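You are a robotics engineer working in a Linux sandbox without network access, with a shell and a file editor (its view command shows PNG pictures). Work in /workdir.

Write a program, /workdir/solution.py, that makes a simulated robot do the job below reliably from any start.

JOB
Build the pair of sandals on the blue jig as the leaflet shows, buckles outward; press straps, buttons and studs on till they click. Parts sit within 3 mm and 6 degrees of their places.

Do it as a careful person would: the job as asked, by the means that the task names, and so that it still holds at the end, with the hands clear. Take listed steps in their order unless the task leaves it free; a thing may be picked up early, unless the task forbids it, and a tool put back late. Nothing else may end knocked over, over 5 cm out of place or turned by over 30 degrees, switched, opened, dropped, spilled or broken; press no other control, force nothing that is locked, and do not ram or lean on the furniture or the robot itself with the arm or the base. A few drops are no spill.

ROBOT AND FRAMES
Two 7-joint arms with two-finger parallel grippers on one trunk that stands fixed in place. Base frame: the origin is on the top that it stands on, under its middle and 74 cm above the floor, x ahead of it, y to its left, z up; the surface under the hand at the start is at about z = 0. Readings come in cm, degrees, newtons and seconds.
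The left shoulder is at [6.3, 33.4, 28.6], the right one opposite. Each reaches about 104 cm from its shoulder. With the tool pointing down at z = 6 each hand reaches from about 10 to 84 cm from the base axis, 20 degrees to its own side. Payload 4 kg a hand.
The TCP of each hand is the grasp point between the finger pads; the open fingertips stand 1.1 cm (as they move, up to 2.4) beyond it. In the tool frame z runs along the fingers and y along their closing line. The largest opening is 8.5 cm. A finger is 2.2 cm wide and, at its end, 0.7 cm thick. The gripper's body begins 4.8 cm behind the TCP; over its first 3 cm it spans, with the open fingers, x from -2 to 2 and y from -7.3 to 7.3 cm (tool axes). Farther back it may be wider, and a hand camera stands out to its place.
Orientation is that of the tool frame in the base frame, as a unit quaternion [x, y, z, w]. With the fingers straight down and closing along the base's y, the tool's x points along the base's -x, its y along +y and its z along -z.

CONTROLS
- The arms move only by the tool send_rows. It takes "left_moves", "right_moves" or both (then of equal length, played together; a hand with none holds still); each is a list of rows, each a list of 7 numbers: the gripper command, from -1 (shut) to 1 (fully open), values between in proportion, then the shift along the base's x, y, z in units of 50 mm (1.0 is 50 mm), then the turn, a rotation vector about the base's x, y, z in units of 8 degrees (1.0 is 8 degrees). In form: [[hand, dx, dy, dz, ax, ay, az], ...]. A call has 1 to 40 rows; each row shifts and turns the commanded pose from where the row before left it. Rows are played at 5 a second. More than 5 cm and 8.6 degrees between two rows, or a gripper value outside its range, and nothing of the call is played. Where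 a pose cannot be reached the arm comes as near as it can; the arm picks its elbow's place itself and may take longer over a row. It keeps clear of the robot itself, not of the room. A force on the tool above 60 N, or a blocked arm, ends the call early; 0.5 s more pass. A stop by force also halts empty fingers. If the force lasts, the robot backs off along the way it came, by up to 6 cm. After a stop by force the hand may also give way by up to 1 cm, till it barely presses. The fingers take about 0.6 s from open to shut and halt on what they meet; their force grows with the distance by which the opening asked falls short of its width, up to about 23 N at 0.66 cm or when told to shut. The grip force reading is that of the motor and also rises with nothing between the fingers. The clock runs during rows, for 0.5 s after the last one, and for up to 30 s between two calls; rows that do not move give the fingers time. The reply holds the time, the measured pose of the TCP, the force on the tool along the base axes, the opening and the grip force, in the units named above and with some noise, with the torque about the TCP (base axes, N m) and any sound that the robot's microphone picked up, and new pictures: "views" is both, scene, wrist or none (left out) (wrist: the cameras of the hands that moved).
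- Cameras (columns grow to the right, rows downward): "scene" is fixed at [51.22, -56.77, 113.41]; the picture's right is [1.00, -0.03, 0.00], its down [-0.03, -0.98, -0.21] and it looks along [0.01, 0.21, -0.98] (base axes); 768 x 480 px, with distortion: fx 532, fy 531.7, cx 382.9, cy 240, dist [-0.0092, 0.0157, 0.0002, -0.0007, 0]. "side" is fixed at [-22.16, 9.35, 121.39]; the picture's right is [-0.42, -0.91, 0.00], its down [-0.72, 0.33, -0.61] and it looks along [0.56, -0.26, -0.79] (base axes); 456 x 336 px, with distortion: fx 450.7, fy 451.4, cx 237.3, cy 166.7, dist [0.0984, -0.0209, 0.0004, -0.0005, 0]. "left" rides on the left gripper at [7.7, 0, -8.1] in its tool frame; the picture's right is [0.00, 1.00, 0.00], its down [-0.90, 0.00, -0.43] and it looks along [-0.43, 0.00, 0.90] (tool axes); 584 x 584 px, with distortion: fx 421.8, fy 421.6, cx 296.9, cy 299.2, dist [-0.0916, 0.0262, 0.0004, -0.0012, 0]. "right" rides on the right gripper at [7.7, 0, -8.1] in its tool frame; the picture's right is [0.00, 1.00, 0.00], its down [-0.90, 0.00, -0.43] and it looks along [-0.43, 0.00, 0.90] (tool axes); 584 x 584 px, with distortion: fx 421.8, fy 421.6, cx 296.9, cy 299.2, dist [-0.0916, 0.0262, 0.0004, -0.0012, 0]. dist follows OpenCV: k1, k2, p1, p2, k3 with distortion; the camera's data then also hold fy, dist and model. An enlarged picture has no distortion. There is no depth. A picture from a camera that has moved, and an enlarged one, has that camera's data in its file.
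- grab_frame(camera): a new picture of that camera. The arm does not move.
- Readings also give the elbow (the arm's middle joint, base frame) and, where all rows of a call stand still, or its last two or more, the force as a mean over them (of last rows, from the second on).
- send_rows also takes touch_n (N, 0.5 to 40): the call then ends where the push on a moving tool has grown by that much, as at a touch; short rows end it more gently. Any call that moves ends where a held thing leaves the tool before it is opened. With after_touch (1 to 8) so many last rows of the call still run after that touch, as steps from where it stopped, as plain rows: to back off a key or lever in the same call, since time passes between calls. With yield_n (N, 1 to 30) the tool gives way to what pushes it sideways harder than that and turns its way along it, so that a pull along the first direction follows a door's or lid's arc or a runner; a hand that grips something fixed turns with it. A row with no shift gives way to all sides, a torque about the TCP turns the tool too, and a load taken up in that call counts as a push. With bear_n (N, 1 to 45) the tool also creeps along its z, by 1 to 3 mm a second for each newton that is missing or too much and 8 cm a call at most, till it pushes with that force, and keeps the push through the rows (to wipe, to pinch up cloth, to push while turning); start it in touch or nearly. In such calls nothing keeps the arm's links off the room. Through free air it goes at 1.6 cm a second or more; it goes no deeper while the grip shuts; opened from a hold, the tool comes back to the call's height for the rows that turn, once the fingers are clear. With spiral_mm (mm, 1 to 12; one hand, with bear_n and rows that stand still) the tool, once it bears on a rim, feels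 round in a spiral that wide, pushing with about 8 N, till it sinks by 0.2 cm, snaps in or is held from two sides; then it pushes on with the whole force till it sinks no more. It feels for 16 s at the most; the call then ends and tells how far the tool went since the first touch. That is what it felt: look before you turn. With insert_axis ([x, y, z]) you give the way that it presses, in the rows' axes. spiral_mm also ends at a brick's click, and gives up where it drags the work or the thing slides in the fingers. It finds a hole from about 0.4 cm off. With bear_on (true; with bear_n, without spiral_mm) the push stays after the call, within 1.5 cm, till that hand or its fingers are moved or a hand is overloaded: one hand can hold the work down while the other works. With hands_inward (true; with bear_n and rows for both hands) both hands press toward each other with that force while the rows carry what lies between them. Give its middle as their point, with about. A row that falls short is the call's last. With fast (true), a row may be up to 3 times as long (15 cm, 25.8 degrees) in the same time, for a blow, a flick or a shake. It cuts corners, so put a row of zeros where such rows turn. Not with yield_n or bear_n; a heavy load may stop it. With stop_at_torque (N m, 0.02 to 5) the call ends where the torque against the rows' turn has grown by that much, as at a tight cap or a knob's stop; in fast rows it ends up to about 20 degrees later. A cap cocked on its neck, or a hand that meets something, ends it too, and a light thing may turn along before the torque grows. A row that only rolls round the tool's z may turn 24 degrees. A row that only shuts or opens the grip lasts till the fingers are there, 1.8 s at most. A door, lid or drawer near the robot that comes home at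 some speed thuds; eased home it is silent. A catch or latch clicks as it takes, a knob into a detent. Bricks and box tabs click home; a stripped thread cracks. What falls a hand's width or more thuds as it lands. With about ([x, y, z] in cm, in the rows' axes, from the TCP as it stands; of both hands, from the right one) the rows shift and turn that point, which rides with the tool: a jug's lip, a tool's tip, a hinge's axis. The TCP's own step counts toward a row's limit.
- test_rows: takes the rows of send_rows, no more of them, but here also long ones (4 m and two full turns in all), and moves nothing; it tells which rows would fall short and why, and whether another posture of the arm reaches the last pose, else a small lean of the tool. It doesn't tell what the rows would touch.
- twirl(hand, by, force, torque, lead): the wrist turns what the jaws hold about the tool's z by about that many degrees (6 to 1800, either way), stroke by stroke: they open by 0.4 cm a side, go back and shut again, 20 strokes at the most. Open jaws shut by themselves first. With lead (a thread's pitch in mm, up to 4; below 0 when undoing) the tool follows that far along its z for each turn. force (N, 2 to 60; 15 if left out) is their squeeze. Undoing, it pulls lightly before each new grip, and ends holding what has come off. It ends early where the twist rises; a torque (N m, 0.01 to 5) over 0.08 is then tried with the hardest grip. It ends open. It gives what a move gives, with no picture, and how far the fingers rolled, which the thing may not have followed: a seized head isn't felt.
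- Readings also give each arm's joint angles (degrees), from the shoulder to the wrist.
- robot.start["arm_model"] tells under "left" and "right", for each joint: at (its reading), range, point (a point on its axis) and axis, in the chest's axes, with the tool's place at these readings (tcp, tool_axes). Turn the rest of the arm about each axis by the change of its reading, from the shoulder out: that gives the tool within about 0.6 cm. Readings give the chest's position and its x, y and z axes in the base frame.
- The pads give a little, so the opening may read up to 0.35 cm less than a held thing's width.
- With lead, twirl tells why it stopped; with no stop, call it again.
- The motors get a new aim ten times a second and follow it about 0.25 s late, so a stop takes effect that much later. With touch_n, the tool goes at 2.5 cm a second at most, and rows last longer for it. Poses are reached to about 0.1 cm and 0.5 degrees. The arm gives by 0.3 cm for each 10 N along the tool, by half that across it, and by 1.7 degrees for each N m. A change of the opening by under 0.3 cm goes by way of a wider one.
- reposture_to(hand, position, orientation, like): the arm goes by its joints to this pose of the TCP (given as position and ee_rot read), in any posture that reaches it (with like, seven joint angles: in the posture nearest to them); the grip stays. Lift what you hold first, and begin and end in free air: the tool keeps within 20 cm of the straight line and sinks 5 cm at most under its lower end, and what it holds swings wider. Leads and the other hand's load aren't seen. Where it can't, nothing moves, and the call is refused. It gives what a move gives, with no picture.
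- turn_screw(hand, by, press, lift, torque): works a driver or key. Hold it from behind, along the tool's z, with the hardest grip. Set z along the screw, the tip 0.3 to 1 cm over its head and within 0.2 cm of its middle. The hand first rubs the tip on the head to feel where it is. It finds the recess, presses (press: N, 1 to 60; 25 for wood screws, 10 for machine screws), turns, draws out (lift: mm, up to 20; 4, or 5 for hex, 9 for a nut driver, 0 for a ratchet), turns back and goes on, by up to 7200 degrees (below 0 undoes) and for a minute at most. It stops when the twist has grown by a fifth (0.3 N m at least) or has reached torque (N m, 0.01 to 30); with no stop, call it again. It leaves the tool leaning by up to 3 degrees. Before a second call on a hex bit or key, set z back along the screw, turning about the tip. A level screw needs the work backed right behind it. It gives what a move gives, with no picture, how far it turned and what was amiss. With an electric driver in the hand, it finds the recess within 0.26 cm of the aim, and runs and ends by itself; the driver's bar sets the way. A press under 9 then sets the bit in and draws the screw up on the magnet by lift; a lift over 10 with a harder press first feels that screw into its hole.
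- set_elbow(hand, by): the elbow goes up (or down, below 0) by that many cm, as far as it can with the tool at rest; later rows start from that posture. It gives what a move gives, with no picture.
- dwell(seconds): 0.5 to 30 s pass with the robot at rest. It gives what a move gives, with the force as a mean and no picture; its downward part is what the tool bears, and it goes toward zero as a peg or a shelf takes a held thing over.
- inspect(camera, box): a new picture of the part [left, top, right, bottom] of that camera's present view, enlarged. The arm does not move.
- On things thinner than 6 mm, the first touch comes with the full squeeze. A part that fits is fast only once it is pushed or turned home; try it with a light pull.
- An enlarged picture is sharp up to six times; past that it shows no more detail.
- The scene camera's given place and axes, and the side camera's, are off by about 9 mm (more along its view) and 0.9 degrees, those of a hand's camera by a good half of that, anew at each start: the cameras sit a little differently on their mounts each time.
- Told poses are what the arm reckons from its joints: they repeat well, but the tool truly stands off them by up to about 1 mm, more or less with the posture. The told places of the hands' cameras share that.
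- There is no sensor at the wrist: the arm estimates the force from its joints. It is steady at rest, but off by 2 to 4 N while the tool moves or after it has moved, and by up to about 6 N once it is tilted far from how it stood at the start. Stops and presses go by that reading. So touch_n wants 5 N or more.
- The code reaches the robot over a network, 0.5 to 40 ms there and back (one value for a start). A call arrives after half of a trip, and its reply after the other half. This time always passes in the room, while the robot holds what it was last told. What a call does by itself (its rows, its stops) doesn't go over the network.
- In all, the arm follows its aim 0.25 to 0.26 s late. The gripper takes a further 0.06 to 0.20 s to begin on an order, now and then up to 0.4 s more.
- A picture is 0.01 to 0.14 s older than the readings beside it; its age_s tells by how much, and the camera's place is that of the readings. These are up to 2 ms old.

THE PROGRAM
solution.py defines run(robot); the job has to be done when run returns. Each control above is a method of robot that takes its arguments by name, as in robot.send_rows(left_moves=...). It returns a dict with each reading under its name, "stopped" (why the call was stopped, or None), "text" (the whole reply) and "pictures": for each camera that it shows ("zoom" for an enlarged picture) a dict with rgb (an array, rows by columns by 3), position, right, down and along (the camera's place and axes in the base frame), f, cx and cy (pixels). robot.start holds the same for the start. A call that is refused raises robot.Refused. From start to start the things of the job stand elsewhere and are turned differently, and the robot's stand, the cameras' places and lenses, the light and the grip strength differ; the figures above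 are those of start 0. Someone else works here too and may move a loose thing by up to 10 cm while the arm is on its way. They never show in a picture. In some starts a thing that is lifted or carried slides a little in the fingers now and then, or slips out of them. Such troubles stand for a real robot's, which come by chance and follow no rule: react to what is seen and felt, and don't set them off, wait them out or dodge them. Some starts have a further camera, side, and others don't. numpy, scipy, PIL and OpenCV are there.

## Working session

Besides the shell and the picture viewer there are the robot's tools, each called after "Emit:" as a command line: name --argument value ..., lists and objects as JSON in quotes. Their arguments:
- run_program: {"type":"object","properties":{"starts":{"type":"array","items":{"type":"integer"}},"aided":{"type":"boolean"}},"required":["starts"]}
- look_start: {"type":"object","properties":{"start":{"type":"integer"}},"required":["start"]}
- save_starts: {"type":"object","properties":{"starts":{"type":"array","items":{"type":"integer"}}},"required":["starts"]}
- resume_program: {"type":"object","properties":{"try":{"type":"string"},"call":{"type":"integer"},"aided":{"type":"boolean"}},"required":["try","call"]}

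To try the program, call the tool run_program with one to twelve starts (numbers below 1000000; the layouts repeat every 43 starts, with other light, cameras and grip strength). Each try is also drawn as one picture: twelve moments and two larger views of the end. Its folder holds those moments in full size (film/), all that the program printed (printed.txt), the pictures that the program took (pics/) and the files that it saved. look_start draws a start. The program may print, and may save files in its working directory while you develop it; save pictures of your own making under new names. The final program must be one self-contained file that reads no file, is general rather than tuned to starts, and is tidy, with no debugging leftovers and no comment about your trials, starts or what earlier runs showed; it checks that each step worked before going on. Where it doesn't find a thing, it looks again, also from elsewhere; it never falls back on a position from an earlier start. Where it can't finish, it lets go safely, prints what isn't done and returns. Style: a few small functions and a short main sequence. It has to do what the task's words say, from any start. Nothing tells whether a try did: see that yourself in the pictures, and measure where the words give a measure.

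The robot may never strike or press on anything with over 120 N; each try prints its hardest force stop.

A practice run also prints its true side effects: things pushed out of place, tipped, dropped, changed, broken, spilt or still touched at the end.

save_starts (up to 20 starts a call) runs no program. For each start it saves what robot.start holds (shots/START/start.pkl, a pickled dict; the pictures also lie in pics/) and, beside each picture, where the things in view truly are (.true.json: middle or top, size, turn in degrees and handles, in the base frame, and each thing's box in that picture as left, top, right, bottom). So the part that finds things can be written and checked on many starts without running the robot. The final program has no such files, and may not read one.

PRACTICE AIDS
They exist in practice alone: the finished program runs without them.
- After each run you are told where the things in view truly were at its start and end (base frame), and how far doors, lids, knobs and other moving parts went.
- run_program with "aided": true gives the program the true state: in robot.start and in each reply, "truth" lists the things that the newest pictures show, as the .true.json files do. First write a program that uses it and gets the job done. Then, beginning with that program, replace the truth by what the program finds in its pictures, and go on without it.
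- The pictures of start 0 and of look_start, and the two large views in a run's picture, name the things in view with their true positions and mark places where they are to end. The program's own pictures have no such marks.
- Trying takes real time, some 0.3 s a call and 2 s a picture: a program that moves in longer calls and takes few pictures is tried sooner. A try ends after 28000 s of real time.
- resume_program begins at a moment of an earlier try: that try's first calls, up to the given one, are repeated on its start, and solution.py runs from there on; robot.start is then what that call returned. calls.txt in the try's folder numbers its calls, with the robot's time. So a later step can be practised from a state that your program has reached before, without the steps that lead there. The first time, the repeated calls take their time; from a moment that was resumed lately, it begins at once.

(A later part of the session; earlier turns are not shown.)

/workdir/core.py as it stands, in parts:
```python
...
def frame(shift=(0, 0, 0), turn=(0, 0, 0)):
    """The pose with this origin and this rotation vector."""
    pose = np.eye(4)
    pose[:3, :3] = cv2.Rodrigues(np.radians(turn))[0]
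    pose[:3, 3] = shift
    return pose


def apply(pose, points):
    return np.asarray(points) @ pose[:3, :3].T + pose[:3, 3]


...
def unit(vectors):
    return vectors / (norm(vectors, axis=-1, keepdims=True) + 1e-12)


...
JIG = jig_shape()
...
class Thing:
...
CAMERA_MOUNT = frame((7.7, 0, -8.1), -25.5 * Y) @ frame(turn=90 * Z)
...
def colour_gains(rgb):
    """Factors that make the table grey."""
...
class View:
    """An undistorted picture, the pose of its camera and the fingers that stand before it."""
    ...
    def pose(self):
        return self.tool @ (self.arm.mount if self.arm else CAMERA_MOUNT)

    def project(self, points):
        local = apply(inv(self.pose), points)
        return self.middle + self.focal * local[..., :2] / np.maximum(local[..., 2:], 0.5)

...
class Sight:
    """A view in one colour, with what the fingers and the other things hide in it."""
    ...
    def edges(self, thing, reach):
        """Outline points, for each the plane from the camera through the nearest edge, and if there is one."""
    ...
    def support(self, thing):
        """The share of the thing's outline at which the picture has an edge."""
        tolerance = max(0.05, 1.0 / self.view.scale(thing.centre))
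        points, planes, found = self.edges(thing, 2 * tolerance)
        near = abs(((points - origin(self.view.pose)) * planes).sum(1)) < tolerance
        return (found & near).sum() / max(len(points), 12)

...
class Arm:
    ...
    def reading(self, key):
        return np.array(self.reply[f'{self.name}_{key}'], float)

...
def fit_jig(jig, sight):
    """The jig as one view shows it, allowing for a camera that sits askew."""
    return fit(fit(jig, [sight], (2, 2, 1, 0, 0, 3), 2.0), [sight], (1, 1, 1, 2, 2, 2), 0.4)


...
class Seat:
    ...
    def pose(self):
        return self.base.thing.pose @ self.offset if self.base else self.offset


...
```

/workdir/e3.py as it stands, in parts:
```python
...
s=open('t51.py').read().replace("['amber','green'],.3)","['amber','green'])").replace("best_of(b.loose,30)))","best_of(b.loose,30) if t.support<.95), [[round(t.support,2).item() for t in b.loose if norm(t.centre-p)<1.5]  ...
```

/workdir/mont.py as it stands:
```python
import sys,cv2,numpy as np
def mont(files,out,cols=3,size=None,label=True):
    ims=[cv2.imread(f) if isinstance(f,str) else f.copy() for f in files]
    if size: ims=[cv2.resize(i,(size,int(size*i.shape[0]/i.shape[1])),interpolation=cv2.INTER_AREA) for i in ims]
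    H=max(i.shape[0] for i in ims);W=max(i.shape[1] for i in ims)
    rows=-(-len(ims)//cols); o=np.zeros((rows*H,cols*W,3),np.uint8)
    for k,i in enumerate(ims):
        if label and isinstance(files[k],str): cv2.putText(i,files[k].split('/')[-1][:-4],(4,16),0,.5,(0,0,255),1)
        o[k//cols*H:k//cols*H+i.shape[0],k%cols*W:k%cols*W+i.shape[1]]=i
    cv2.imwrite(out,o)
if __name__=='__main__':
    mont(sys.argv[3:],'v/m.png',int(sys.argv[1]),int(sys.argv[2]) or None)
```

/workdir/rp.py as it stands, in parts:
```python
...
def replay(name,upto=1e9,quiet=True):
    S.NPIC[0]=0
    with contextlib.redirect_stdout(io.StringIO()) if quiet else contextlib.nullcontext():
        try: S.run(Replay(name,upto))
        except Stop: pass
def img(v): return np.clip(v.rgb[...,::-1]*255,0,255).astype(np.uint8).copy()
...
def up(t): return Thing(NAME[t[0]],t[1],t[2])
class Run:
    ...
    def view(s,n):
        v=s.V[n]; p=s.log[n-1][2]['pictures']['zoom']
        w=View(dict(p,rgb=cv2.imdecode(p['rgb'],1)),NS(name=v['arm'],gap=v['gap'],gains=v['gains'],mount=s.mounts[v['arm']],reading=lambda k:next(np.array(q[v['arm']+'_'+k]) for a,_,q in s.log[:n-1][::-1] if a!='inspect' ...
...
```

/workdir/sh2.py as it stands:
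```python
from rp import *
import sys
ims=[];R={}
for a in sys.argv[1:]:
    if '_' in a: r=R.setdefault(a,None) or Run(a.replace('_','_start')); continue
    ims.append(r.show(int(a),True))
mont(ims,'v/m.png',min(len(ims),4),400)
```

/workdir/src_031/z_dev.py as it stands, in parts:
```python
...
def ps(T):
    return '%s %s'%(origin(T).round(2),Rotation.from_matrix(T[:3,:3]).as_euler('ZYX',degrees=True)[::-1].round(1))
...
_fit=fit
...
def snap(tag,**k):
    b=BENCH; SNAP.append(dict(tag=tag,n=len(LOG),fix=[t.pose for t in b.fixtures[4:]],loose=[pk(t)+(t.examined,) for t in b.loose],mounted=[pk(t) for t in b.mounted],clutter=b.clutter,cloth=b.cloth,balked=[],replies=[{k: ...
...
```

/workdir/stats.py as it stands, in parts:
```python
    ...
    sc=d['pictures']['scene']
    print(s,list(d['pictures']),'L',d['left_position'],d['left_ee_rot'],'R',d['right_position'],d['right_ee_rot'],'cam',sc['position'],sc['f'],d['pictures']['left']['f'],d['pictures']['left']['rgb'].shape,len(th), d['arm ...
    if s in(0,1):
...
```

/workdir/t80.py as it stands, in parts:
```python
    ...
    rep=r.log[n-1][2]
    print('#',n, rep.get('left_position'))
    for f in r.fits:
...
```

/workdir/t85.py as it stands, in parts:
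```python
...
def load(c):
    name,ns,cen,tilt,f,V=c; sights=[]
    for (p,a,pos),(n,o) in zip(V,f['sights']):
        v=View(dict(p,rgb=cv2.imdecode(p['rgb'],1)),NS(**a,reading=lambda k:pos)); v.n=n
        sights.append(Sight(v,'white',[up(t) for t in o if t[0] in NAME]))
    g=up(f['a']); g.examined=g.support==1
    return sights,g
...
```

```bash
cd /workdir && cat > t100.py <<'E'
from rp import *
import sys
for d in sorted(glob.glob('runs/033_*')+glob.glob('runs/028_*')+glob.glob('runs/027_*')):
    if not os.path.exists(d+'/log.pkl'): continue
    r=Run(d[5:]); out=d[5:]
    for h in 'left','right':
        ns=[n for n,v in r.V.items() if v['arm']==h]
        if not ns: continue
        G=np.array([colour_gains(cv2.imdecode(r.log[n-1][2]['pictures']['zoom']['rgb'],1)) for n in ns[:60]])
        f=lambda g:np.log(g[...,0]/g[...,2])
        out+=' | %s n%3d used %.2f med %.2f start %.2f (q %.2f %.2f)'%(h[0],ns[0],f(r.V[ns[0]]['gains']),np.median(f(G)),f(colour_gains(np.asarray(r.start['pictures'][h]['rgb']))),*np.percentile(f(G),[25,75]))
    print(out)
E
python3 t100.py
```

```text
027_start44 | l n 31 used 0.08 med 0.07 start 0.01 (q 0.06 0.08) | r n  3 used 0.08 med 0.08 start 0.08 (q 0.04 0.09)
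027_start55 | l n 31 used 0.13 med 0.12 start 0.05 (q 0.10 0.12) | r n  3 used 0.04 med 0.04 start 0.04 (q 0.04 0.04)
027_start56 | l n 31 used -0.11 med -0.12 start -0.11 (q -0.12 -0.11) | r n  3 used -0.09 med -0.10 start -0.10 (q -0.11 -0.10)
027_start57 | l n  3 used 0.03 med 0.03 start 0.03 (q 0.02 0.04) | r n 31 used 0.00 med 0.00 start -0.00 (q -0.00 0.00)
027_start60 | l n 31 used -0.15 med -0.15 start -0.15 (q -0.15 -0.14) | r n  3 used -0.14 med -0.15 start -0.14 (q -0.15 -0.14)
027_start64 | l n 31 used -0.01 med -0.01 start -0.01 (q -0.02 -0.01) | r n  3 used -0.04 med -0.04 start -0.04 (q -0.05 -0.04)
027_start65 | l n 31 used 0.12 med 0.11 start 0.11 (q 0.10 0.12) | r n  3 used 0.09 med 0.10 start 0.05 (q 0.09 0.10)
027_start67 | l n 31 used -0.02 med -0.02 start -0.02 (q -0.03 -0.02) | r n  3 used -0.04 med -0.04 start -0.04 (q -0.04 -0.04)
027_start72 | l n 31 used -0.01 med -0.02 start -0.01 (q -0.02 -0.01) | r n  3 used -0.03 med -0.04 start -0.03 (q -0.04 -0.03)
027_start86 | l n 31 used 0.03 med 0.02 start 0.02 (q 0.02 0.03) | r n  3 used -0.04 med -0.04 start -0.04 (q -0.05 -0.04)
027_start88 | l n 31 used 0.03 med 0.03 start 0.03 (q 0.01 0.04) | r n  3 used 0.02 med 0.01 start 0.01 (q 0.01 0.02)
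027_start90 | l n 31 used -0.03 med -0.03 start -0.03 (q -0.04 -0.03) | r n  3 used -0.11 med -0.11 start -0.11 (q -0.12 -0.11)
028_start101 | l n 35 used -0.03 med -0.03 start -0.02 (q -0.03 -0.02) | r n  3 used -0.02 med -0.03 start -0.02 (q -0.03 -0.03)
028_start103 | l n 31 used 0.12 med 0.11 start 0.09 (q 0.07 0.12) | r n  3 used 0.07 med 0.07 start 0.07 (q 0.07 0.08)
028_start87 | l n 31 used -0.02 med -0.02 start -0.02 (q -0.03 -0.02) | r n  3 used -0.06 med -0.06 start -0.06 (q -0.07 -0.06)
028_start89 | l n 31 used -0.10 med -0.10 start -0.10 (q -0.11 -0.10) | r n  3 used -0.10 med -0.11 start -0.10 (q -0.11 -0.10)
028_start91 | l n 31 used -0.06 med -0.07 start -0.06 (q -0.07 -0.07) | r n  3 used -0.02 med -0.02 start -0.02 (q -0.03 -0.02)
028_start92 | l n  3 used 0.07 med 0.07 start 0.08 (q 0.05 0.08) | r n 16 used 0.06 med 0.06 start -0.01 (q 0.05 0.06)
028_start93 | l n 31 used -0.03 med -0.03 start -0.03 (q -0.04 -0.03) | r n  3 used -0.03 med -0.03 start -0.03 (q -0.04 -0.03)
028_start94 | l n 31 used -0.04 med -0.04 start -0.04 (q -0.05 -0.04) | r n  3 used -0.04 med -0.04 start -0.04 (q -0.05 -0.04)
028_start95 | l n 31 used -0.05 med -0.06 start -0.05 (q -0.06 -0.05) | r n  3 used -0.02 med -0.02 start -0.02 (q -0.03 -0.02)
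028_start96 | l n 31 used -0.18 med -0.18 start -0.17 (q -0.18 -0.18) | r n  3 used -0.05 med -0.05 start -0.05 (q -0.06 -0.04)
028_start97 | l n 10 used -0.03 med -0.03 start -0.03 (q -0.03 -0.03) | r n  3 used -0.07 med -0.07 start -0.07 (q -0.08 -0.07)
028_start99 | l n 31 used 0.12 med 0.10 start 0.04 (q 0.07 0.11) | r n  3 used 0.07 med 0.08 start 0.08 (q 0.08 0.08)
033_start104 | l n 45 used 0.01 med 0.01 start 0.01 (q 0.00 0.01) | r n  3 used -0.07 med -0.07 start -0.07 (q -0.07 -0.07)
033_start105 | l n 31 used -0.08 med -0.09 start -0.08 (q -0.09 -0.08) | r n  3 used -0.01 med -0.01 start -0.01 (q -0.03 -0.01)
033_start106 | l n 10 used -0.03 med -0.04 start -0.03 (q -0.04 -0.03) | r n  3 used -0.06 med -0.07 start -0.06 (q -0.07 -0.07)
033_start107 | l n 31 used 0.20 med 0.19 start -0.27 (q 0.19 0.19) | r n  3 used -0.16 med -0.16 start -0.16 (q -0.16 -0.16)
033_start108 | l n  3 used -0.02 med -0.02 start -0.01 (q -0.03 -0.01) | r n 16 used -0.07 med -0.08 start -0.07 (q -0.08 -0.08)
033_start109 | l n 31 used 0.04 med 0.03 start 0.01 (q 0.03 0.04) | r n  3 used 0.01 med 0.01 start 0.02 (q 0.01 0.01)
033_start110 | l n 31 used -0.04 med -0.05 start -0.04 (q -0.05 -0.04) | r n  3 used -0.13 med -0.13 start -0.13 (q -0.14 -0.12)
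033_start111 | l n 31 used -0.18 med -0.18 start -0.17 (q -0.18 -0.17) | r n  3 used -0.04 med -0.04 start -0.04 (q -0.05 -0.04)
033_start112 | l n  3 used 0.02 med 0.02 start 0.02 (q 0.01 0.03) | r n 33 used 0.19 med 0.18 start 0.16 (q 0.17 0.19)
033_start113 | l n 31 used 0.06 med 0.05 start 0.02 (q 0.01 0.05) | r n  3 used 0.06 med 0.07 start 0.07 (q 0.06 0.07)
033_start114 | l n 31 used -0.00 med -0.00 start -0.00 (q -0.01 0.00) | r n  3 used -0.06 med -0.07 start -0.07 (q -0.08 -0.06)
033_start115 | l n 31 used -0.06 med -0.06 start -0.05 (q -0.07 -0.06) | r n  3 used -0.04 med -0.04 start -0.03 (q -0.04 -0.04)
```

```bash
cd /workdir && cat > t101.py <<'E'
from rp import *
def cg2(rgb):
    pixels = rgb[::4, ::4].reshape(-1, 3) + 1.0
    tints = unit(pixels[(pixels.max(1) > 70) & (pixels.max(1) < 240)])
    off = norm(tints - np.median(tints, axis=0), axis=1)
    grey = np.median(tints[off <= np.median(off)], axis=0)
    return grey.mean() / grey
E={}
for d in sorted(glob.glob('runs/033_*')+glob.glob('runs/028_*')+glob.glob('runs/027_*')):
    if not os.path.exists(d+'/log.pkl'): continue
    r=Run(d[5:]); n=min(r.V); h=r.V[n]['arm']
    ims={'first':cv2.imdecode(r.log[n-1][2]['pictures']['zoom']['rgb'],1)}
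    if '107' not in d:
        m=min(k for k,v in r.V.items() if v['arm']!=h); ims['second']=cv2.imdecode(r.log[m-1][2]['pictures']['zoom']['rgb'],1)
    for c in 'scene','side':
        if c in r.start['pictures']: ims[c]=np.asarray(r.start['pictures'][c]['rgb'])
    for k,im in ims.items():
        g=colour_gains(im) if k in('first','second') else cg2(im)
        for cast in -.33,0,.33:
            c=np.exp(np.array([cast/2,0,-cast/2])); J=np.clip(im*g*c,0,255).astype(np.uint8)
            for f in colour_gains,cg2:
                e=np.log(f(J)*c); E.setdefault((k,cast,f.__name__),[]).append(np.ptp(e))
for k,v in E.items(): print(k,np.percentile(v,[50,90,100]).round(2))
E
python3 t101.py
```

```text
('first', -0.33, 'colour_gains') [0.02 0.03 0.03]
('first', -0.33, 'cg2') [0.01 0.01 0.02]
('first', 0, 'colour_gains') [0.   0.01 0.02]
('first', 0, 'cg2') [0.   0.01 0.02]
('first', 0.33, 'colour_gains') [0.02 0.03 0.04]
('first', 0.33, 'cg2') [0.   0.01 0.02]
('second', -0.33, 'colour_gains') [0.   0.01 0.01]
('second', -0.33, 'cg2') [0.54 0.57 0.59]
('second', 0, 'colour_gains') [0.   0.   0.01]
('second', 0, 'cg2') [0.54 0.57 0.59]
('second', 0.33, 'colour_gains') [0.53 0.56 0.57]
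('second', 0.33, 'cg2') [0.54 0.57 0.59]
('scene', -0.33, 'colour_gains') [0.01 0.02 0.02]
('scene', -0.33, 'cg2') [0.   0.01 0.01]
('scene', 0, 'colour_gains') [0.   0.   0.01]
('scene', 0, 'cg2') [0.   0.   0.01]
('scene', 0.33, 'colour_gains') [0.07 0.18 0.19]
('scene', 0.33, 'cg2') [0.   0.01 0.02]
('side', -0.33, 'colour_gains') [0.01 0.01 0.02]
('side', -0.33, 'cg2') [0.   0.   0.01]
('side', 0, 'colour_gains') [0. 0. 0.]
('side', 0, 'cg2') [0. 0. 0.]
('side', 0.33, 'colour_gains') [0.16 0.18 0.19]
('side', 0.33, 'cg2') [0.   0.   0.01]
```

```bash
cd /workdir && grep -nE 'NOPLAN|PLAN|Setback|DRAG|Not done|INS' runs/033_start114/log.txt | cut -c1-210 | head -50
```

```text
125:PLAN right sole [  4.7  -17.05  -0.  ] [ -0.   -0.  -38.1] 0.81 left tilt 30 cost 180 161 home cpu 0.5
133:Setback: the right sole is no longer where it was.
137:PLAN right sole [  4.41 -16.62  -0.28] [ -0.    0.  -38.9] 0.74 left tilt 30 cost 469 161 home cpu 0.7
146:Setback: the right sole is no longer where it was.
158:PLAN right sole [  4.5  -16.83  -0.  ] [ -0.   -0.  -39.2] 0.79 left tilt 10 cost 215 62 RELAY [ 21.56 -27.03   0.  ] [  0.   0. -90.] cpu 2.8
189:PLAN right sole [ 21.52 -26.65  -0.03] [  1.1   1.8 -89.6] 0.74 left tilt 19 cost 132 155 RELAY [ 8.56 13.3   0.  ] [   0.    0. -135.] cpu 4.5
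234:Setback: there is no room to lay the right sole down.
245:PLAN right sole [ 21.7  -27.12  -0.  ] [ -0.   -0.  -90.1] 0.68 left tilt 0 cost 122 9 home cpu 0.3
261:  INS right sole OK #259 [-0.01  0.02] 0.03/5
318:Not done (dev): ['left sole'] the left sole is nowhere to be seen
332:PLAN heel cushion [ 39.37 -22.86  -0.  ] [-0.  -0.  -1.6] 1.0 left tilt 0 cost 52 9 home cpu 2.7
346:Setback: the fingers missed the heel cushion.
355:PLAN heel cushion [ 39.3  -22.63  -0.  ] [-0. -0. -4.] 1.0 left tilt 0 cost 156 8 home cpu 4.2
364:Setback: the fingers missed the heel cushion.
371:PLAN heel cushion [ 39.22 -22.68   0.07] [  4.8  -3.9 -15. ] 1.0 right tilt 6 cost 317 4 RELAY [ 47.6  -25.68   0.  ] [0. 0. 0.] cpu 4.6
394:PLAN heel cushion [ 47.63 -25.65  -0.  ] [-0.   0.  -0.4] 1.0 right tilt 0 cost 6 52 home cpu 2.8
412:  INS heel cushion OK #424 [0.   0.01] -0.02/0
421:PLAN right footbed [ 28.73 -39.24   1.7 ] [ -0.    0.  -86.7] 0.9 right tilt 10 cost 242 54 RELAY [ 33.55 -27.26   0.  ] [  0.   0. -90.] cpu 0.6
440:PLAN right footbed [ 33.52 -27.17   0.  ] [ -0.    0.  -90.1] 0.91 left tilt 0 cost 32 8 home cpu 0.1
461:  INS right footbed OK #472 [0.02 0.03] 0.06/1
588:Not done (dev): ['right heel strap'] the right heel strap is nowhere to be seen
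593:PLAN right middle strap [ 27.39 -45.55   0.  ] [  -0.     0.  -179.5] 0.98 left tilt 20 cost 150 123 home cpu 0.1
606:Setback: the fingers missed the right middle strap.
611:PLAN right middle strap [ 27.34 -45.34   0.  ] [ -0.   0. 179.] 0.78 left tilt 20 cost 441 148 home cpu 0.2
621:Setback: the fingers missed the right middle strap.
631:PLAN right middle strap [ 27.43 -45.68  -0.  ] [  0.    0.  179.6] 0.97 right tilt 0 cost 225 8 RELAY [ 43.61 -25.59   0.  ] [  0.   0. 180.] cpu 3.6
653:PLAN right middle strap [ 43.56 -25.52   0.  ] [ -0.    0.  179.6] 0.96 right tilt 0 cost 9 25 home cpu 0.1
671:  INS right middle strap MISS #687 [0.03 0.  ] 1.65/2
678:  INS right middle strap MISS #692 [0.06 0.02] 1.65/2
685:  INS right middle strap MISS #697 [0.06 0.04] 1.64/1
692:  INS right middle strap MISS #702 [-0.   -0.02] 1.66/1
699:  INS right middle strap MISS #707 [ 0.03 -0.06] 1.66/-1
706:  INS right middle strap MISS #712 [0.07 0.1 ] 1.65/0
713:  INS right middle strap MISS #717 [0.11 0.05] 1.64/0
720:  INS right middle strap MISS #722 [-0.03  0.03] 1.65/1
727:  INS right middle strap MISS #727 [ 0.01 -0.07] 1.62/1
734:  INS right middle strap MISS #732 [0.05 0.1 ] 1.65/0
747:Setback: the right middle strap does not go in as it is held.
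752:PLAN right middle strap [ 43.64 -25.46   0.  ] [   0.    0. -135.] 0.93 right tilt 0 cost 9 20 home cpu 0.1
770:  INS right middle strap MISS #764 [0.   0.01] 1.65/1
777:  INS right middle strap MISS #769 [0.04 0.02] 1.63/0
784:  INS right middle strap MISS #774 [ 0.08 -0.02] 1.67/-1
791:  INS right middle strap MISS #779 [0.01 0.09] 1.64/-1
798:  INS right middle strap MISS #784 [-0.04  0.06] 1.65/-1
805:  INS right middle strap MISS #789 [0.02 0.16] 1.64/-0
812:  INS right middle strap MISS #794 [0.1 0.1] 1.66/1
819:  INS right middle strap MISS #799 [-0.1   0.08] 1.63/0
826:  INS right middle strap MISS #804 [-0.    0.02] 1.63/0
833:  INS right middle strap MISS #809 [0.05 0.19] 1.62/-0
846:Setback: the right middle strap does not go in as it is held.
```

```bash
cd /workdir && sed -n 1,135p runs/033_start114/log.txt | cut -c1-150 | grep -v ' repo ' ; python3 - <<'E'
from rp import *
r=Run('033_start114')
for h,m in r.mounts.items(): print(h,ps(inv(CAMERA_MOUNT)@m))
SN=pickle.load(open(r.dir+'/snap.pkl','rb')); print(ps(SN[0]['mounted'][0][1]))
print([t for t in r.start['truth'] if 'jig' in t['name']])
E
```

```text
  fit #4 fit_jig jig [ 0.01 -0.01  0.1 ] [-0. -0.  0.] 0.99
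  fit #4 fit_jig jig [0.   0.   0.01] [-0.1 -0.1  0. ] 0.99
  fit #4 fit_jig jig [-0.09 -0.04  0.15] [ 0.  -0.  -0.5] 0.07
  fit #4 fit_jig jig [ 0.03 -0.02  0.04] [ 0.8  0.2 -0.6] 0.10
  fit #4 fit_jig jig [-0.02 -0.03  0.07] [ 0. -0. -0.] 0.24
  fit #4 fit_jig jig [-0.    0.03  0.  ] [ 0.3 -0.   0. ] 0.26
  fit #4 fit_jig jig [0.09 0.07 0.14] [-0.  -0.  -0.1] 0.07
  fit #4 fit_jig jig [ 0.01 -0.01  0.  ] [-0.4  0.   0.6] 0.08
  fit #4 fit_jig jig [ 0.01 -0.01  0.1 ] [-0. -0.  0.] 0.99
  fit #4 fit_jig jig [0.   0.   0.01] [-0.1 -0.1  0. ] 0.99
  fit #4 find_jig jig [-0.   -0.02  0.  ] [-0.  0. -0.] 0.99
  fit #18 fit_jig jig [0.58 0.05 0.02] [ 0. -0. -0.] 0.99
  fit #18 fit_jig jig [ 0.   -0.   -0.02] [ 0.2 -0.1  0. ] 0.99
  fit #20 fit_jig jig [-0.2   0.29  0.14] [-0.  0.  0.] 0.99
  fit #20 fit_jig jig [ 0.    0.   -0.01] [-0.2  0.2 -0. ] 0.99
  fit #22 fit_jig jig [ 0.17  0.82 -0.05] [-0.  0. -0.] 0.84
  fit #22 fit_jig jig [ 0.02  0.02 -0.01] [-0.2  0.6 -0.1] 0.98
  fit #24 fit_jig jig [ 0.72  0.48 -0.09] [ 0.   0.  -0.1] 0.72
  fit #24 fit_jig jig [ 0.   -0.03 -0.02] [ 0.3  0.6 -0.2] 0.93
  fit #26 fit_jig jig [ 0.22 -0.01  0.11] [ 0. -0.  0.] 0.92
  fit #26 fit_jig jig [ 0.02 -0.01  0.03] [ 0.3 -0.2 -0.1] 0.96
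  fit #28 fit_jig jig [0.61 0.09 0.05] [0. 0. 0.] 0.81
  fit #28 fit_jig jig [-0.   -0.05 -0.01] [ 0.5  0.2 -0.2] 0.93
  fit #31 fit_jig jig [-0.64 -0.75 -0.94] [-0.   0.  -0.2] 0.93
  fit #31 fit_jig jig [0.01 0.01 0.01] [-0.5  0.6 -0.1] 0.98
  fit #33 fit_jig jig [-0.12  0.74 -0.71] [0. 0. 0.] 0.88
  fit #33 fit_jig jig [ 0.   -0.02  0.03] [0.3 0.9 0.1] 0.99
  fit #35 fit_jig jig [ 0.14 -1.22 -0.71] [-0.   0.  -0.2] 0.93
  fit #35 fit_jig jig [ 0.01  0.02 -0.01] [-0.5  0.1 -0.1] 0.97
  fit #37 fit_jig jig [ 0.51 -0.39 -0.71] [0.  0.  0.1] 0.90
  fit #37 fit_jig jig [0.   0.   0.02] [ 0.2  0.4 -0. ] 0.98
  fit #39 fit_jig jig [ 0.57 -0.3  -0.73] [0. 0. 0.] 0.98
  fit #39 fit_jig jig [-0.01 -0.01  0.03] [0.3 0.3 0.1] 0.99
  fit #41 fit_jig jig [-0.06 -0.62 -0.67] [0.  0.  0.1] 0.98
  fit #41 fit_jig jig [ 0.   -0.01 -0.02] [ 0.1  0.2 -0. ] 0.98
  see #43 #45 right sole (1.00) -> left sole [  4.69 -16.64   0.66] [  5.1 -20.7 -41.1] 0.17 cpu 4.4
  see #49 #47 left sole (1.00) -> right sole [11.33 11.82  1.2 ] [-3.2 -6.   1. ] 0.34 cpu 4.2
  fit #53 settled large flower [-0.18 -0.01 -0.  ] [-0.  -0.   1.2] 0.13
  see #51 #53 large flower (0.99) -> large flower [41.58 23.07  2.2 ] [180.    0.   28.9] 0.74 cpu 4.9
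  fit #51 settled large flower [-0.18 -0.01 -0.  ] [-0.  -0.   1.2] 0.13
  see #53 #51 large flower (0.74) -> large flower [41.58 23.07  2.2 ] [180.    0.   28.9] 0.74 cpu 5.3
  see #53 #57 large flower (0.74) -> large flower [41.7  23.25  1.99] [-0.   0.  89.3] 0.98 cpu 5.0
  fit #60 settled large flower [ 0.03 -0.02 -0.  ] [-0.  -0.  -2.3] 0.20
  see #62 #60 large flower (1.00) -> large flower [ 48.72 -34.21   1.7 ] [-0.  -0.  35.7] 0.32 cpu 4.4
  see #76 #78 right sole (0.99) -> right sole [  4.57 -16.76  -0.  ] [  0.   -0.  -39.7] 0.64 cpu 4.7
  see #76 #78 right sole (0.64) -> right sole [  4.57 -16.76  -0.  ] [  0.   -0.  -39.7] 0.64 cpu 4.6
  see #76 #78 right sole (0.64) -> right sole [  4.57 -16.76  -0.  ] [  0.   -0.  -39.7] 0.64 cpu 4.5
  see #86 #84 left sole (0.99) -> left sole [11.61 12.59  1.26] [ 7.7 -6.5 -6.2] 0.25 cpu 4.5
  see #88 #90 large flower (0.13) -> large flower [ -0.02 -34.54   1.7 ] [-0.   0.  13.2] 0.06 cpu 4.8
  see #94 #92 large flower (0.21) -> left sole [62.02 17.7  -0.  ] [  0.   -0.  -98.5] 0.01 cpu 4.6
  see #96 #98 large flower (0.22) -> large flower [32.62 27.38  0.  ] [ 0.  0. 20.] 0.00 cpu 0.2
  see #100 #102 large flower (0.22) -> left sole [-8.22 53.47  0.  ] [  0.   0. -30.] 0.00 cpu 3.0
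  see #104 #106 large flower (0.22) -> large flower [28.45 -1.25  0.75] [ 140.1   44.7 -141.1] 0.73 cpu 3.5
  see #104 #106 large flower (0.73) -> large flower [28.45 -1.25  0.75] [ 140.1   44.7 -141.1] 0.73 cpu 3.9
  see #104 #106 large flower (0.73) -> large flower [28.45 -1.25  0.75] [ 140.1   44.7 -141.1] 0.73 cpu 4.1
  see #112 #116 large flower (0.22) -> large flower [ 28.44 -13.59   0.7 ] [105.6 -51.7  65.5] 0.32 cpu 4.5
  see #121 #123 large flower (0.97) -> large flower [ 48.91 -34.38   1.7 ] [-0.   0.  49.2] 0.98 cpu 0.2
  see #125 #127 right sole (0.64) -> right sole [  4.7  -17.05  -0.  ] [ -0.   -0.  -38.1] 0.81 cpu 0.2
PLAN right sole [  4.7  -17.05  -0.  ] [ -0.   -0.  -38.1] 0.81 left tilt 30 cost 180 161 home cpu 0.5
   #130 t348 send l p[  3.09 -19.12   4.43] F[ 1. -2.  2.] gap 7.05  
  fit #131 close_in right sole [ 0.19 -0.12  0.08] [-0.   0.  -0.8] 0.14
   #132 t350 send l p[  3.09 -19.11   4.43] F[ 1. -2.  2.] gap 7.92  
   #133 t351 send l p[  6.21 -15.21  13.12] F[-1. -3.  3.] gap 7.92  
   #134 t352 send l p[  6.21 -15.21  13.12] F[-1. -3.  3.] gap 8.53  
Setback: the right sole is no longer where it was.
left [-0.44 -0.3  -0.92] [ 0. -0.  1.]
right [0.02 0.49 0.17] [0.1 0.1 0.9]
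[28.05 -7.2   0.  ] [ -0.    0.  -91.4]
[]
```

```bash
cd /workdir && cat > t102.py <<'E'
from rp import *
r=Run('033_start114')
SN=pickle.load(open(r.dir+'/snap.pkl','rb')); jig=up(SN[0]['mounted'][0])
for n in 18,20,22,24,26,28,31,33,35,37,39,41:
    v=r.view(n); s=Sight(v,'blue'); f=fit_jig(jig,s) if 0 else S._fit(jig,[s],(2,2,1,0,0,3),2.0)
    print(n,v.arm.name,ps(inv(jig.pose)@f.pose),round(f.support,2),round(s.support(jig),2))
print([t for t in r.log[30][2]['truth'] if 'jig' in str(t)])
for n in 43,45,47,49,76,78,125,127,131:
    print(n,r.V[n]['arm'],[(t['name'],t.get('centre') or t.get('top'),t.get('turn')) for t in r.log[n-1][2]['truth'] if 'sole' in t['name']])
E
python3 t102.py; python3 sh2.py 033_114 43 45 47 49 76 78 125 131
```

```text
18 right [ 0.22  0.22 -0.06] [0. 0. 1.] 0.98 0.08
20 right [ 0.2  0.2 -0. ] [-0.  0.  1.] 0.99 0.1
22 right [0.22 0.18 0.02] [-0.  0.  1.] 0.98 0.08
24 right [0.22 0.19 0.  ] [-0.  0.  1.] 0.94 0.07
26 right [0.23 0.23 0.  ] [-0.  0.  1.] 0.96 0.08
28 right [0.23 0.2  0.02] [-0.  0.  1.] 0.95 0.1
31 left [-0.01 -0.15 -0.06] [-0.   0.  -0.2] 0.97 0.56
33 left [ 0.08  0.15 -0.06] [0.  0.  0.1] 0.76 0.29
35 left [ 0.09 -0.2  -0.08] [-0.  -0.  -0.1] 0.95 0.28
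37 left [ 0.   -0.06  0.04] [0.  0.  0.1] 0.92 0.7
39 left [-0.04  0.1  -0.09] [0. 0. 0.] 0.95 0.33
41 left [-0.01  0.15  0.17] [-0.  -0.   0.1] 0.98 0.38
[]
43 left [('left sandal sole', [10.9, 12.1, 1.2], None), ('right sandal sole', [4.7, -17.2, 1.2], None)]
45 left [('left sandal sole', [10.9, 12.1, 1.2], None), ('right sandal sole', [4.7, -17.2, 1.2], None)]
47 left [('left sandal sole', [10.9, 12.1, 1.2], None), ('right sandal sole', [4.7, -17.2, 1.2], None)]
49 left [('left sandal sole', [10.9, 12.1, 1.2], None), ('right sandal sole', [4.7, -17.2, 1.2], None)]
76 left [('left sandal sole', [10.9, 12.1, 1.2], None), ('right sandal sole', [4.7, -17.2, 1.2], None)]
78 left [('left sandal sole', [10.9, 12.1, 1.2], None), ('right sandal sole', [4.7, -17.2, 1.2], None)]
125 right [('left sandal sole', [10.9, 12.1, 1.2], None), ('right sandal sole', [4.7, -17.2, 1.2], None)]
127 right [('left sandal sole', [10.9, 12.1, 1.2], None), ('right sandal sole', [4.7, -17.2, 1.2], None)]
131 left [('left sandal sole', [10.9, 12.1, 1.2], None), ('right sandal sole', [4.7, -17.2, 1.2], None)]
```

View /workdir/v/m.png

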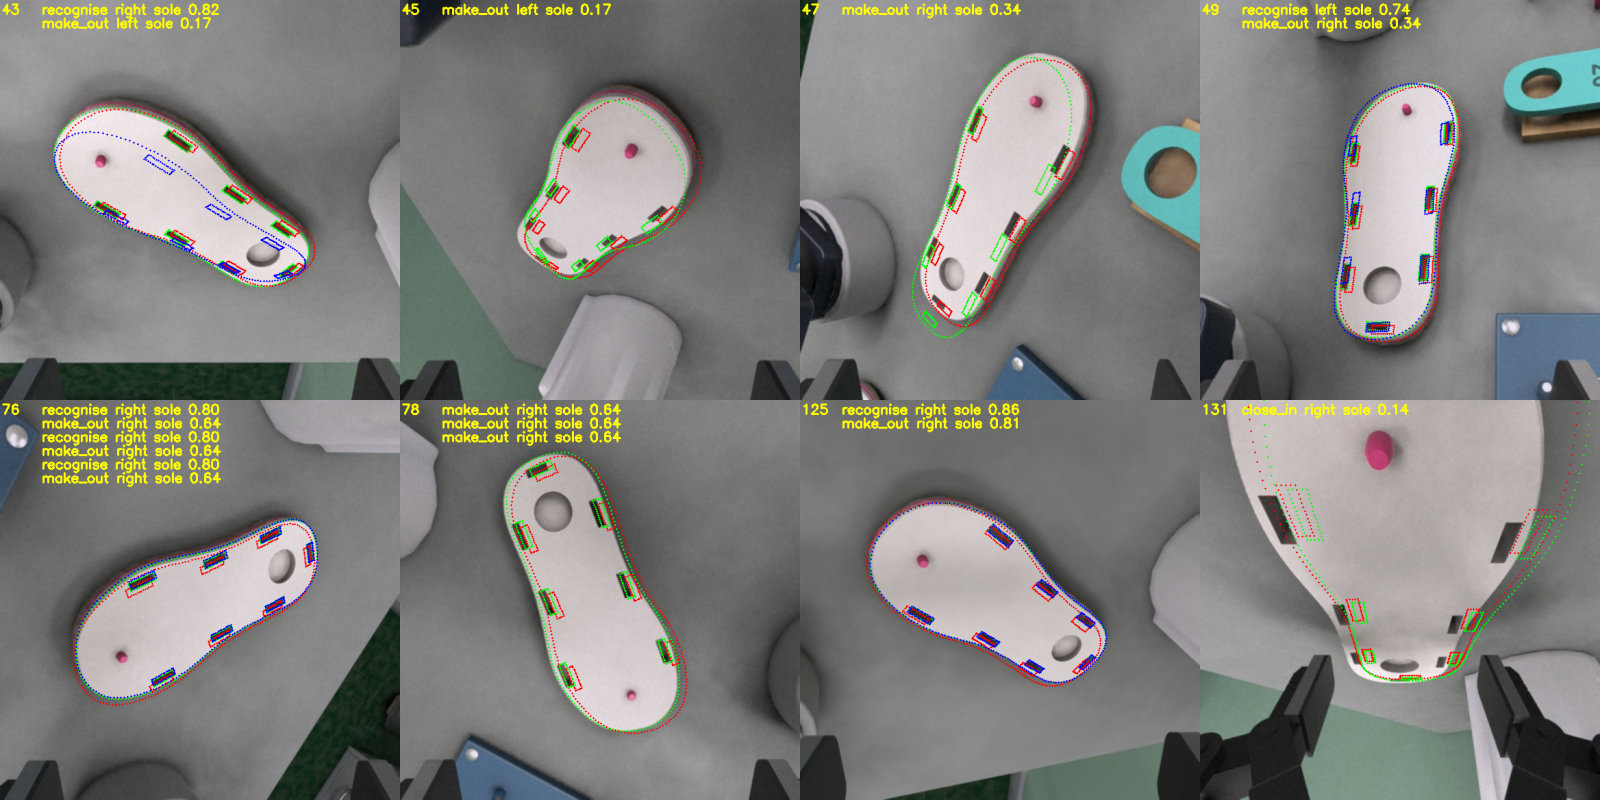

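```bash
cd /workdir && sed -n 1,75p src/a_shapes.py; cat > t103.py <<'E'
from rp import *
_ls=S.least_squares
def ls(f,x,**k):
    r=_ls(f,x,**k); import sys
    print(r.status,r.nfev,r.cost,len(r.fun),r.x,r.optimality,file=sys.stderr)
    q=_ls(f,x,method='lm'); print(' lm',q.status,q.nfev,q.cost,q.x,file=sys.stderr)
    return r
S.least_squares=ls
replay('033_start114',45)
E
python3 t103.py
```

```text
"""Build a pair of sandals on the blue jig, in the order that the leaflet shows.

Lengths are in cm and angles in degrees. A pose is a 4 x 4 matrix, in the base frame
unless its name says otherwise.
"""
from contextlib import suppress
from dataclasses import dataclass, field, replace
from functools import cached_property, lru_cache
from itertools import islice, product, takewhile
from operator import itemgetter

import cv2
import numpy as np
from numpy.linalg import inv, norm
from scipy.interpolate import CubicSpline
from scipy.ndimage import gaussian_filter1d
from scipy.optimize import least_squares
from scipy.spatial import KDTree
from scipy.spatial.distance import cdist
from scipy.spatial.transform import Rotation

X, Y, Z = np.eye(3)


class Setback(Exception):
    """A step did not work out as it was tried."""


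# ---------------------------------------------------------------- geometry

def frame(shift=(0, 0, 0), turn=(0, 0, 0)):
    """The pose with this origin and this rotation vector."""
    pose = np.eye(4)
    pose[:3, :3] = cv2.Rodrigues(np.radians(turn))[0]
    pose[:3, 3] = shift
    return pose


def apply(pose, points):
    return np.asarray(points) @ pose[:3, :3].T + pose[:3, 3]


def origin(pose):
    return pose[:3, 3]


def turn_of(pose):
    return Rotation.from_matrix(pose[:3, :3]).as_rotvec(degrees=True)


def lean(pose):
    """How far a pose's z axis is from pointing straight up."""
    return np.degrees(np.arccos(np.clip(pose[2, 2], -1, 1)))


def slant(pose):
    """How far a pose's z axis is from pointing straight down."""
    return 180 - lean(pose)


def underside(thing):
    return thing.corners[:, 2].min()


def raised(pose, height):
    return frame(height * Z) @ pose


def unit(vectors):
    return vectors / (norm(vectors, axis=-1, keepdims=True) + 1e-12)


def heading(angle):
    return np.array([np.cos(np.radians(angle)), np.sin(np.radians(angle)), 0])
2 6 0.6833896972592785 2212 [ 0.02  0.49  0.17  0.14  0.05  0.85  0.26  0.37 -0.84] 5.962481890220417e-06
 lm 2 5 0.6833896972605172 [ 0.02  0.49  0.17  0.14  0.05  0.85  0.26  0.37 -0.84]
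2 8 9.189756711142813 2371 [-0.44 -0.3  -0.92  0.01 -0.04  0.98 -0.22 -0.2  -0.99] 3.5875741716928644e-05
 lm 2 5 9.189756711256635 [-0.44 -0.3  -0.92  0.01 -0.04  0.98 -0.22 -0.2  -0.99]
```

```bash
cd /workdir && cat > t104.py <<'E'
from rp import *
import sys
_ls=S.least_squares
def ls(f,x,**k):
    r=_ls(f,x,**k); print('  ',round(r.cost,2),len(r.fun),r.x,file=sys.stderr); return r
S.least_squares=ls
_c=S.calibrate
def c(arm,jig,views):
    if arm.name=='left':
        for k in range(6):
            m,p=arm.mount,jig.pose; _c(arm,jig,views[:k]+views[k+1:]); arm.mount,jig.pose=m,p
    _c(arm,jig,views)
S.calibrate=c
replay('033_start114',45)
r=Run('033_start114')
for n in range(29,42):
    nm,kw,q=r.log[n-1]
    if nm=='inspect':
        p=q['pictures']['zoom']; v=View(dict(p,rgb=cv2.imdecode(p['rgb'],1))); print(n,'   pic',ps(v.tool),p.get('age_s'),kw['box'])
    else: print(n,q['left_position'],ps(frame(turn=Rotation.from_quat(q['left_ee_rot']).as_rotvec(degrees=True))),q['left_joint angles'],q['stopped'],q['left_contact_force'])
E
python3 t104.py
```

```text
29 [37.38, 26.33, 54.75] [0. 0. 0.] [-174.6    5.9 -148.4] [5.6, 0.2, -6.3, 61.9, 0.1, 109.9, 137.0] None [-0.1, -1.3, 1.3]
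30 [37.26, 0.56, 19.65] [0. 0. 0.] [ 167.9  -34.1 -114.5] [24.0, 33.6, 0.3, 93.5, -35.3, 71.6, 111.5] None [-0.5, -0.3, 0.1]
31    pic [37.35  0.56 19.74] [ 167.9  -34.  -114.5] 0.028 [96, 37, 495, 436]
32 [26.04, -6.03, 22.86] [0. 0. 0.] [-179.9    2.8  149.8] [62.2, 20.4, -2.1, 96.7, 2.6, 60.7, 144.8] None [-0.9, -0.4, -0.2]
33    pic [26.12 -6.04 22.97] [179.9   2.7 149.9] 0.045 [98, 38, 497, 437]
34 [26.93, -3.32, 9.84] [0. 0. 0.] [162.6  -6.4 -26.4] [49.2, 26.4, -1.0, 123.2, -37.2, 21.7, 11.1] None [-0.7, -1.4, 0.0]
35    pic [27.03 -3.33  9.94] [162.7  -6.3 -26.5] 0.047 [0, 0, 584, 584]
36 [28.93, -10.09, 10.42] [0. 0. 0.] [-170.3    0.6   58.4] [59.1, 42.0, 0.8, 85.1, -6.3, 61.5, -113.4] None [0.0, -2.6, 1.9]
37    pic [ 29.03 -10.09  10.52] [-170.2    0.5   58.4] 0.044 [0, 0, 584, 584]
38 [24.12, -2.23, 22.04] [0. 0. 0.] [162.4  -6.4  33.5] [70.2, 8.0, -0.4, 118.8, 16.5, 38.6, -114.7] None [1.2, -2.1, 1.3]
39    pic [24.19 -2.24 22.14] [162.6  -6.5  33.6] 0.048 [96, 36, 495, 435]
40 [25.13, -10.16, 9.79] [0. 0. 0.] [-162.9   -6.3   -3.4] [73.3, 44.5, -0.2, 83.5, 12.7, 66.6, -77.6] None [-0.9, -2.0, 1.5]
41    pic [ 25.16 -10.19   9.88] [-162.8   -6.3   -3.4] 0.035 [0, 0, 584, 584]   0.68 2212 [ 0.02  0.49  0.17  0.14  0.05  0.85  0.26  0.37 -0.84]
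   7.02 1955 [-0.52 -0.34 -0.91 -0.04  0.3   0.14 -0.21 -0.15 -0.04]
   5.57 1958 [-0.52 -0.4  -0.91 -0.27 -0.03  1.37 -0.27 -0.24 -1.39]
   5.75 1981 [-0.27 -0.4  -0.91 -0.15 -0.37  1.39 -0.22 -0.15 -1.45]
   8.69 2015 [-0.48 -0.25 -0.92  0.08  0.03  0.91 -0.22 -0.19 -0.91]
   5.2 1956 [-0.09 -0.12 -0.89  0.44 -0.98  2.27 -0.14 -0.23 -2.45]
   6.59 1999 [-0.54 -0.31 -0.97 -0.02  0.25  0.03 -0.22 -0.23 -0.02]
   9.19 2371 [-0.44 -0.3  -0.92  0.01 -0.04  0.98 -0.22 -0.2  -0.99]
```

```bash
cd /workdir && cat > t105.py <<'E'
from rp import *
import sys
def marks_of(jig,views):
    marks=[]
    for view in views:
        sight = Sight(view, 'blue'); seen = fit_jig(jig, sight)
        points, planes, found = sight.edges(seen, 0.1)
        if seen.support > 0.25: marks.append((view.tool, apply(inv(seen.pose), points[found]), planes[found] @ view.pose[:3, :3]))
    return marks
M={}
_c=S.calibrate
def c(arm,jig,views):
    M[NM,arm.name]=(jig.pose.copy(),marks_of(jig,views)); _c(arm,jig,views)
    if (NM,'left') in M and (NM,'right') in M: raise Stop
S.calibrate=c
for d in sorted(glob.glob('runs/033_*')+glob.glob('runs/028_*')):
    NM=d[5:]; replay(NM,70)
pickle.dump(M,open('marks.pkl','wb'))
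E
python3 t105.py; cat > t106.py <<'E'
from rp import *
M=pickle.load(open('marks.pkl','rb'))
def solve(pose,marks,free):
    def misses(y):
        x=np.zeros(13); x[free]=y
        mount,p=CAMERA_MOUNT@frame(x[:3],x[3:6]),pose@frame((x[6],x[7],x[9]),(x[10],x[11],x[8]))
        return np.r_[np.concatenate([(apply(inv(t@mount)@p,P)*[1+x[12]/100,1+x[12]/100,1]*pl).sum(1) for t,P,pl in marks]),.02*x]
    r=least_squares(misses,np.zeros(len(free))); return '%.2f %s'%(r.cost,r.x)
if __name__=='__main__':
  B=list(range(9))
  for k,(p,m) in M.items():
    if len(m)>2: print(k,len(m),solve(p,m,B))
  p,m=M['033_start114','left']
  for e in [9],[10,11],[12],[9,10,11,12]: print(e,solve(p,m,B+e))
E
python3 t106.py
```

```text
('028_start101', 'right') 6 0.48 [-0.31 -0.07  0.61  0.65 -0.08  0.36  0.35 -0.6  -0.37]
('028_start101', 'left') 6 1.53 [ 0.05  0.21 -0.32 -0.26  0.2  -0.04 -0.04  0.07  0.15]
('028_start103', 'right') 6 0.61 [-0.17  0.09  0.98  0.2   0.2  -0.29 -0.01 -0.12  0.34]
('028_start103', 'left') 6 0.67 [ 0.23  0.21 -0.25 -0.32 -0.39 -0.39  0.04 -0.01  0.04]
('028_start87', 'right') 6 0.78 [ 0.36 -0.53  1.6  -0.18  0.31  0.46 -0.29 -0.77 -0.57]
('028_start87', 'left') 6 1.80 [ 0.15 -0.28  0.08  0.13 -0.14 -0.01 -0.02 -0.15  0.16]
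('028_start89', 'right') 6 0.66 [-0.48  0.47 -1.29 -0.17  0.33 -0.3   0.05  0.79  0.27]
('028_start89', 'left') 6 0.71 [ 0.06  0.29  0.21  0.31 -0.48 -0.04  0.06 -0.04 -0.12]
('028_start91', 'right') 6 0.63 [ 0.49 -0.69  0.8   0.37  0.15  0.18  0.4   0.94 -0.17]
('028_start91', 'left') 6 0.80 [ 0.26 -0.19 -0.25 -0.05  0.39  0.1   0.01  0.   -0.05]
('028_start92', 'right') 6 0.57 [ 0.3  -0.08  0.4   0.24  0.35  0.01  0.48  0.53 -0.41]
('028_start92', 'left') 6 1.18 [-0.36  0.4  -0.58  0.09 -0.42  0.35 -0.08  0.02 -0.04]
('028_start93', 'right') 6 0.47 [-0.18  0.4  -0.03 -0.17 -0.14 -0.61  0.06 -0.61  0.6 ]
('028_start93', 'left') 6 0.73 [ 0.15 -0.17  0.81 -0.2  -0.4  -0.16 -0.11 -0.03  0.25]
('028_start94', 'right') 6 1.79 [-0.94  0.55  0.15  1.18  0.07 -0.36  0.94  0.43  0.37]
('028_start94', 'left') 6 0.54 [ 0.09  0.02 -0.2  -0.18 -0.43 -0.03  0.03 -0.   -0.65]
('028_start95', 'right') 6 0.49 [-0.23  0.27 -0.39  0.09  0.01 -0.11  0.17  0.3   0.13]
('028_start95', 'left') 6 1.14 [-0.79  0.21 -0.79 -0.35 -0.13  0.14  0.02  0.07 -0.1 ]
('028_start96', 'right') 6 0.64 [ 0.01  0.53  0.87 -0.   -0.21  0.38 -0.36  0.42 -0.4 ]
('028_start96', 'left') 6 0.44 [ 0.03 -0.15  0.61 -0.1   0.17  0.32 -0.    0.05 -0.13]
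('028_start97', 'left') 6 0.60 [-0.44  0.53  0.86  0.22  0.1   0.33  0.91  0.34 -0.09]
('028_start97', 'right') 6 0.70 [-0.18  0.57 -0.26 -0.37 -0.49 -0.55  0.08  0.05  0.59]
('028_start99', 'right') 6 0.82 [-0.17 -0.28  0.34  0.16 -0.    0.07  0.31 -0.19 -0.08]
('028_start99', 'left') 6 0.38 [ 0.81 -0.14  1.13  0.3   0.27  0.28  0.04  0.    0.07]
('033_start105', 'right') 6 0.60 [ 0.16  0.58  0.4   0.13  0.02 -0.39 -0.49  0.26  0.39]
('033_start105', 'left') 6 0.89 [ 0.13  0.28 -0.49 -0.02 -0.46 -0.25  0.02 -0.    0.25]
('033_start106', 'left') 6 0.72 [ 0.43 -0.4   0.15 -0.26 -0.15 -0.19  0.32  0.29  0.26]
('033_start106', 'right') 6 0.51 [-0.16  0.16 -0.2  -0.29  0.14  0.1  -0.08 -0.02 -0.34]
('033_start107', 'right') 6 0.76 [-0.22  0.09  0.26  0.29  0.28  0.18 -0.   -0.1  -0.16]
('033_start108', 'right') 6 0.98 [-0.03  0.21 -0.55 -0.17  0.41  0.84  0.18 -0.44  0.12]
('033_start108', 'left') 6 0.91 [ 0.13 -0.42 -0.57  0.11 -0.03 -0.26  0.03 -0.06  0.15]
('033_start109', 'right') 6 0.61 [-0.6   0.45 -0.24 -0.17  0.42 -0.04 -0.02  0.68  0.11]
('033_start109', 'left') 6 0.61 [ 0.69  0.12  0.1  -0.63  0.16  0.42 -0.13  0.   -0.27]
('033_start110', 'right') 6 1.20 [-0.01 -0.29  0.25 -0.04  0.51  0.29 -0.13 -0.52 -0.2 ]
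('033_start110', 'left') 6 0.78 [-0.03  0.19  0.51 -0.54 -0.19  0.11  0.03  0.05  0.07]
('033_start111', 'right') 6 0.74 [ 0.    0.01 -0.84  0.15 -0.21 -0.08  0.34  0.2   0.04]
('033_start111', 'left') 6 0.69 [-0.1  -0.05 -0.37  0.22  0.3  -0.02 -0.01  0.04  0.2 ]
('033_start112', 'left') 6 0.63 [ 0.15 -0.22  0.66  0.1   0.19 -0.63 -0.09 -0.36  0.66]
('033_start112', 'right') 6 0.54 [-0.57 -0.09 -0.5   0.3  -0.12  0.36 -0.04 -0.05 -0.59]
('033_start113', 'right') 6 0.48 [-0.22  0.5   0.01  0.26  0.06 -0.63 -0.03  0.38  0.66]
('033_start113', 'left') 6 1.15 [-0.46  0.11  0.52 -0.6   0.64  0.28  0.02  0.02 -1.1 ]
('033_start114', 'right') 6 0.68 [ 0.02  0.49  0.17  0.14  0.05  0.85  0.26  0.37 -0.84]
('033_start114', 'left') 6 9.19 [-0.44 -0.3  -0.92  0.01 -0.04  0.98 -0.22 -0.2  -0.99]
('033_start115', 'right') 6 0.52 [-0.09 -0.08  0.44 -0.2  -0.5   0.51  0.39  0.31 -0.57]
('033_start115', 'left') 6 0.77 [ 0.23 -0.01 -1.34 -0.14  0.63  0.22 -0.04  0.07  0.25]
[9] 7.01 [-0.68 -0.22 -1.19  0.04  0.49  0.54 -0.28 -0.18 -0.45  0.29]
[10, 11] 8.81 [-0.43 -0.27 -0.9   0.06  0.03  0.24 -0.2  -0.21 -0.27 -0.    0.47]
[12] 9.05 [-0.43 -0.32 -0.79 -0.02 -0.06  0.95 -0.21 -0.2  -0.96 -0.57]
[9, 10, 11, 12] 6.62 [-0.66 -0.23 -1.01  0.03  0.49  0.22 -0.27 -0.19 -0.14  0.29  0.04  0.18 -0.78]
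```

```bash
cd /workdir && cat > t107.py <<'E'
from rp import *
M=pickle.load(open('marks.pkl','rb'))
r=Run('033_start114')
jig=Thing(JIG,M['033_start114','left'][0])   # as the right arm has it
print(ps(jig.pose))
r.mounts['left']=CAMERA_MOUNT
for n,v in r.V.items():
    if v['arm']!='left' or n>480: continue
    w=r.view(n); u=w.project(jig.centre)
    if not (100<u[0]<484 and 100<u[1]<484): continue
    s=Sight(w,'blue'); f=S._fit(jig,[s],(2,2,1,0,0,3),2.0); f=S._fit(f,[s],(1,1,1,2,2,2),.4); f=S._fit(f,[s],(1,1,1,2,2,2),.2)
    cam=jig.pose@inv(f.pose)@w.pose
    if f.support>.6: print(n,ps(inv(w.pose)@cam),round(f.support,2),w.arm.reading('joint angles').round())
ims=[]
r=Run('033_start114')
for n in 35,41,131:
    w=r.view(n); im=img(w)
    for F in w.fingers[0::3]: cv2.polylines(im,[cv2.convexHull(w.project(F).astype(np.int32))],True,(0,255,0))
    ims.append(im)
mont(ims,'v/m.png',3,584)
E
python3 t107.py
```

```text
[28.25 -7.42  0.  ] [ -0.    0.  -90.4]
31 [-0.33 -0.15 -1.03] [ 0.3 -0.8 -0.2] 0.98 [ 24.  34.   0.  94. -35.  72. 112.]
33 [ 0.07 -0.28 -0.89] [-0.2 -0.9 -0.3] 0.99 [ 62.  20.  -2.  97.   3.  61. 145.]
35 [-0.41 -0.45 -1.14] [ 0.5 -0.1 -0.1] 0.97 [ 49.  26.  -1. 123. -37.  22.  11.]
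37 [-0.06 -0.43 -0.92] [-0.5 -0.   0.1] 0.98 [  59.   42.    1.   85.   -6.   62. -113.]
39 [-0.17 -0.55 -0.93] [-0.5  0.1 -0. ] 0.99 [  70.    8.   -0.  119.   16.   39. -115.]
41 [-0.23 -0.39 -0.84] [-0.   0.2  0.2] 0.98 [ 73.  44.  -0.  84.  13.  67. -78.]
```

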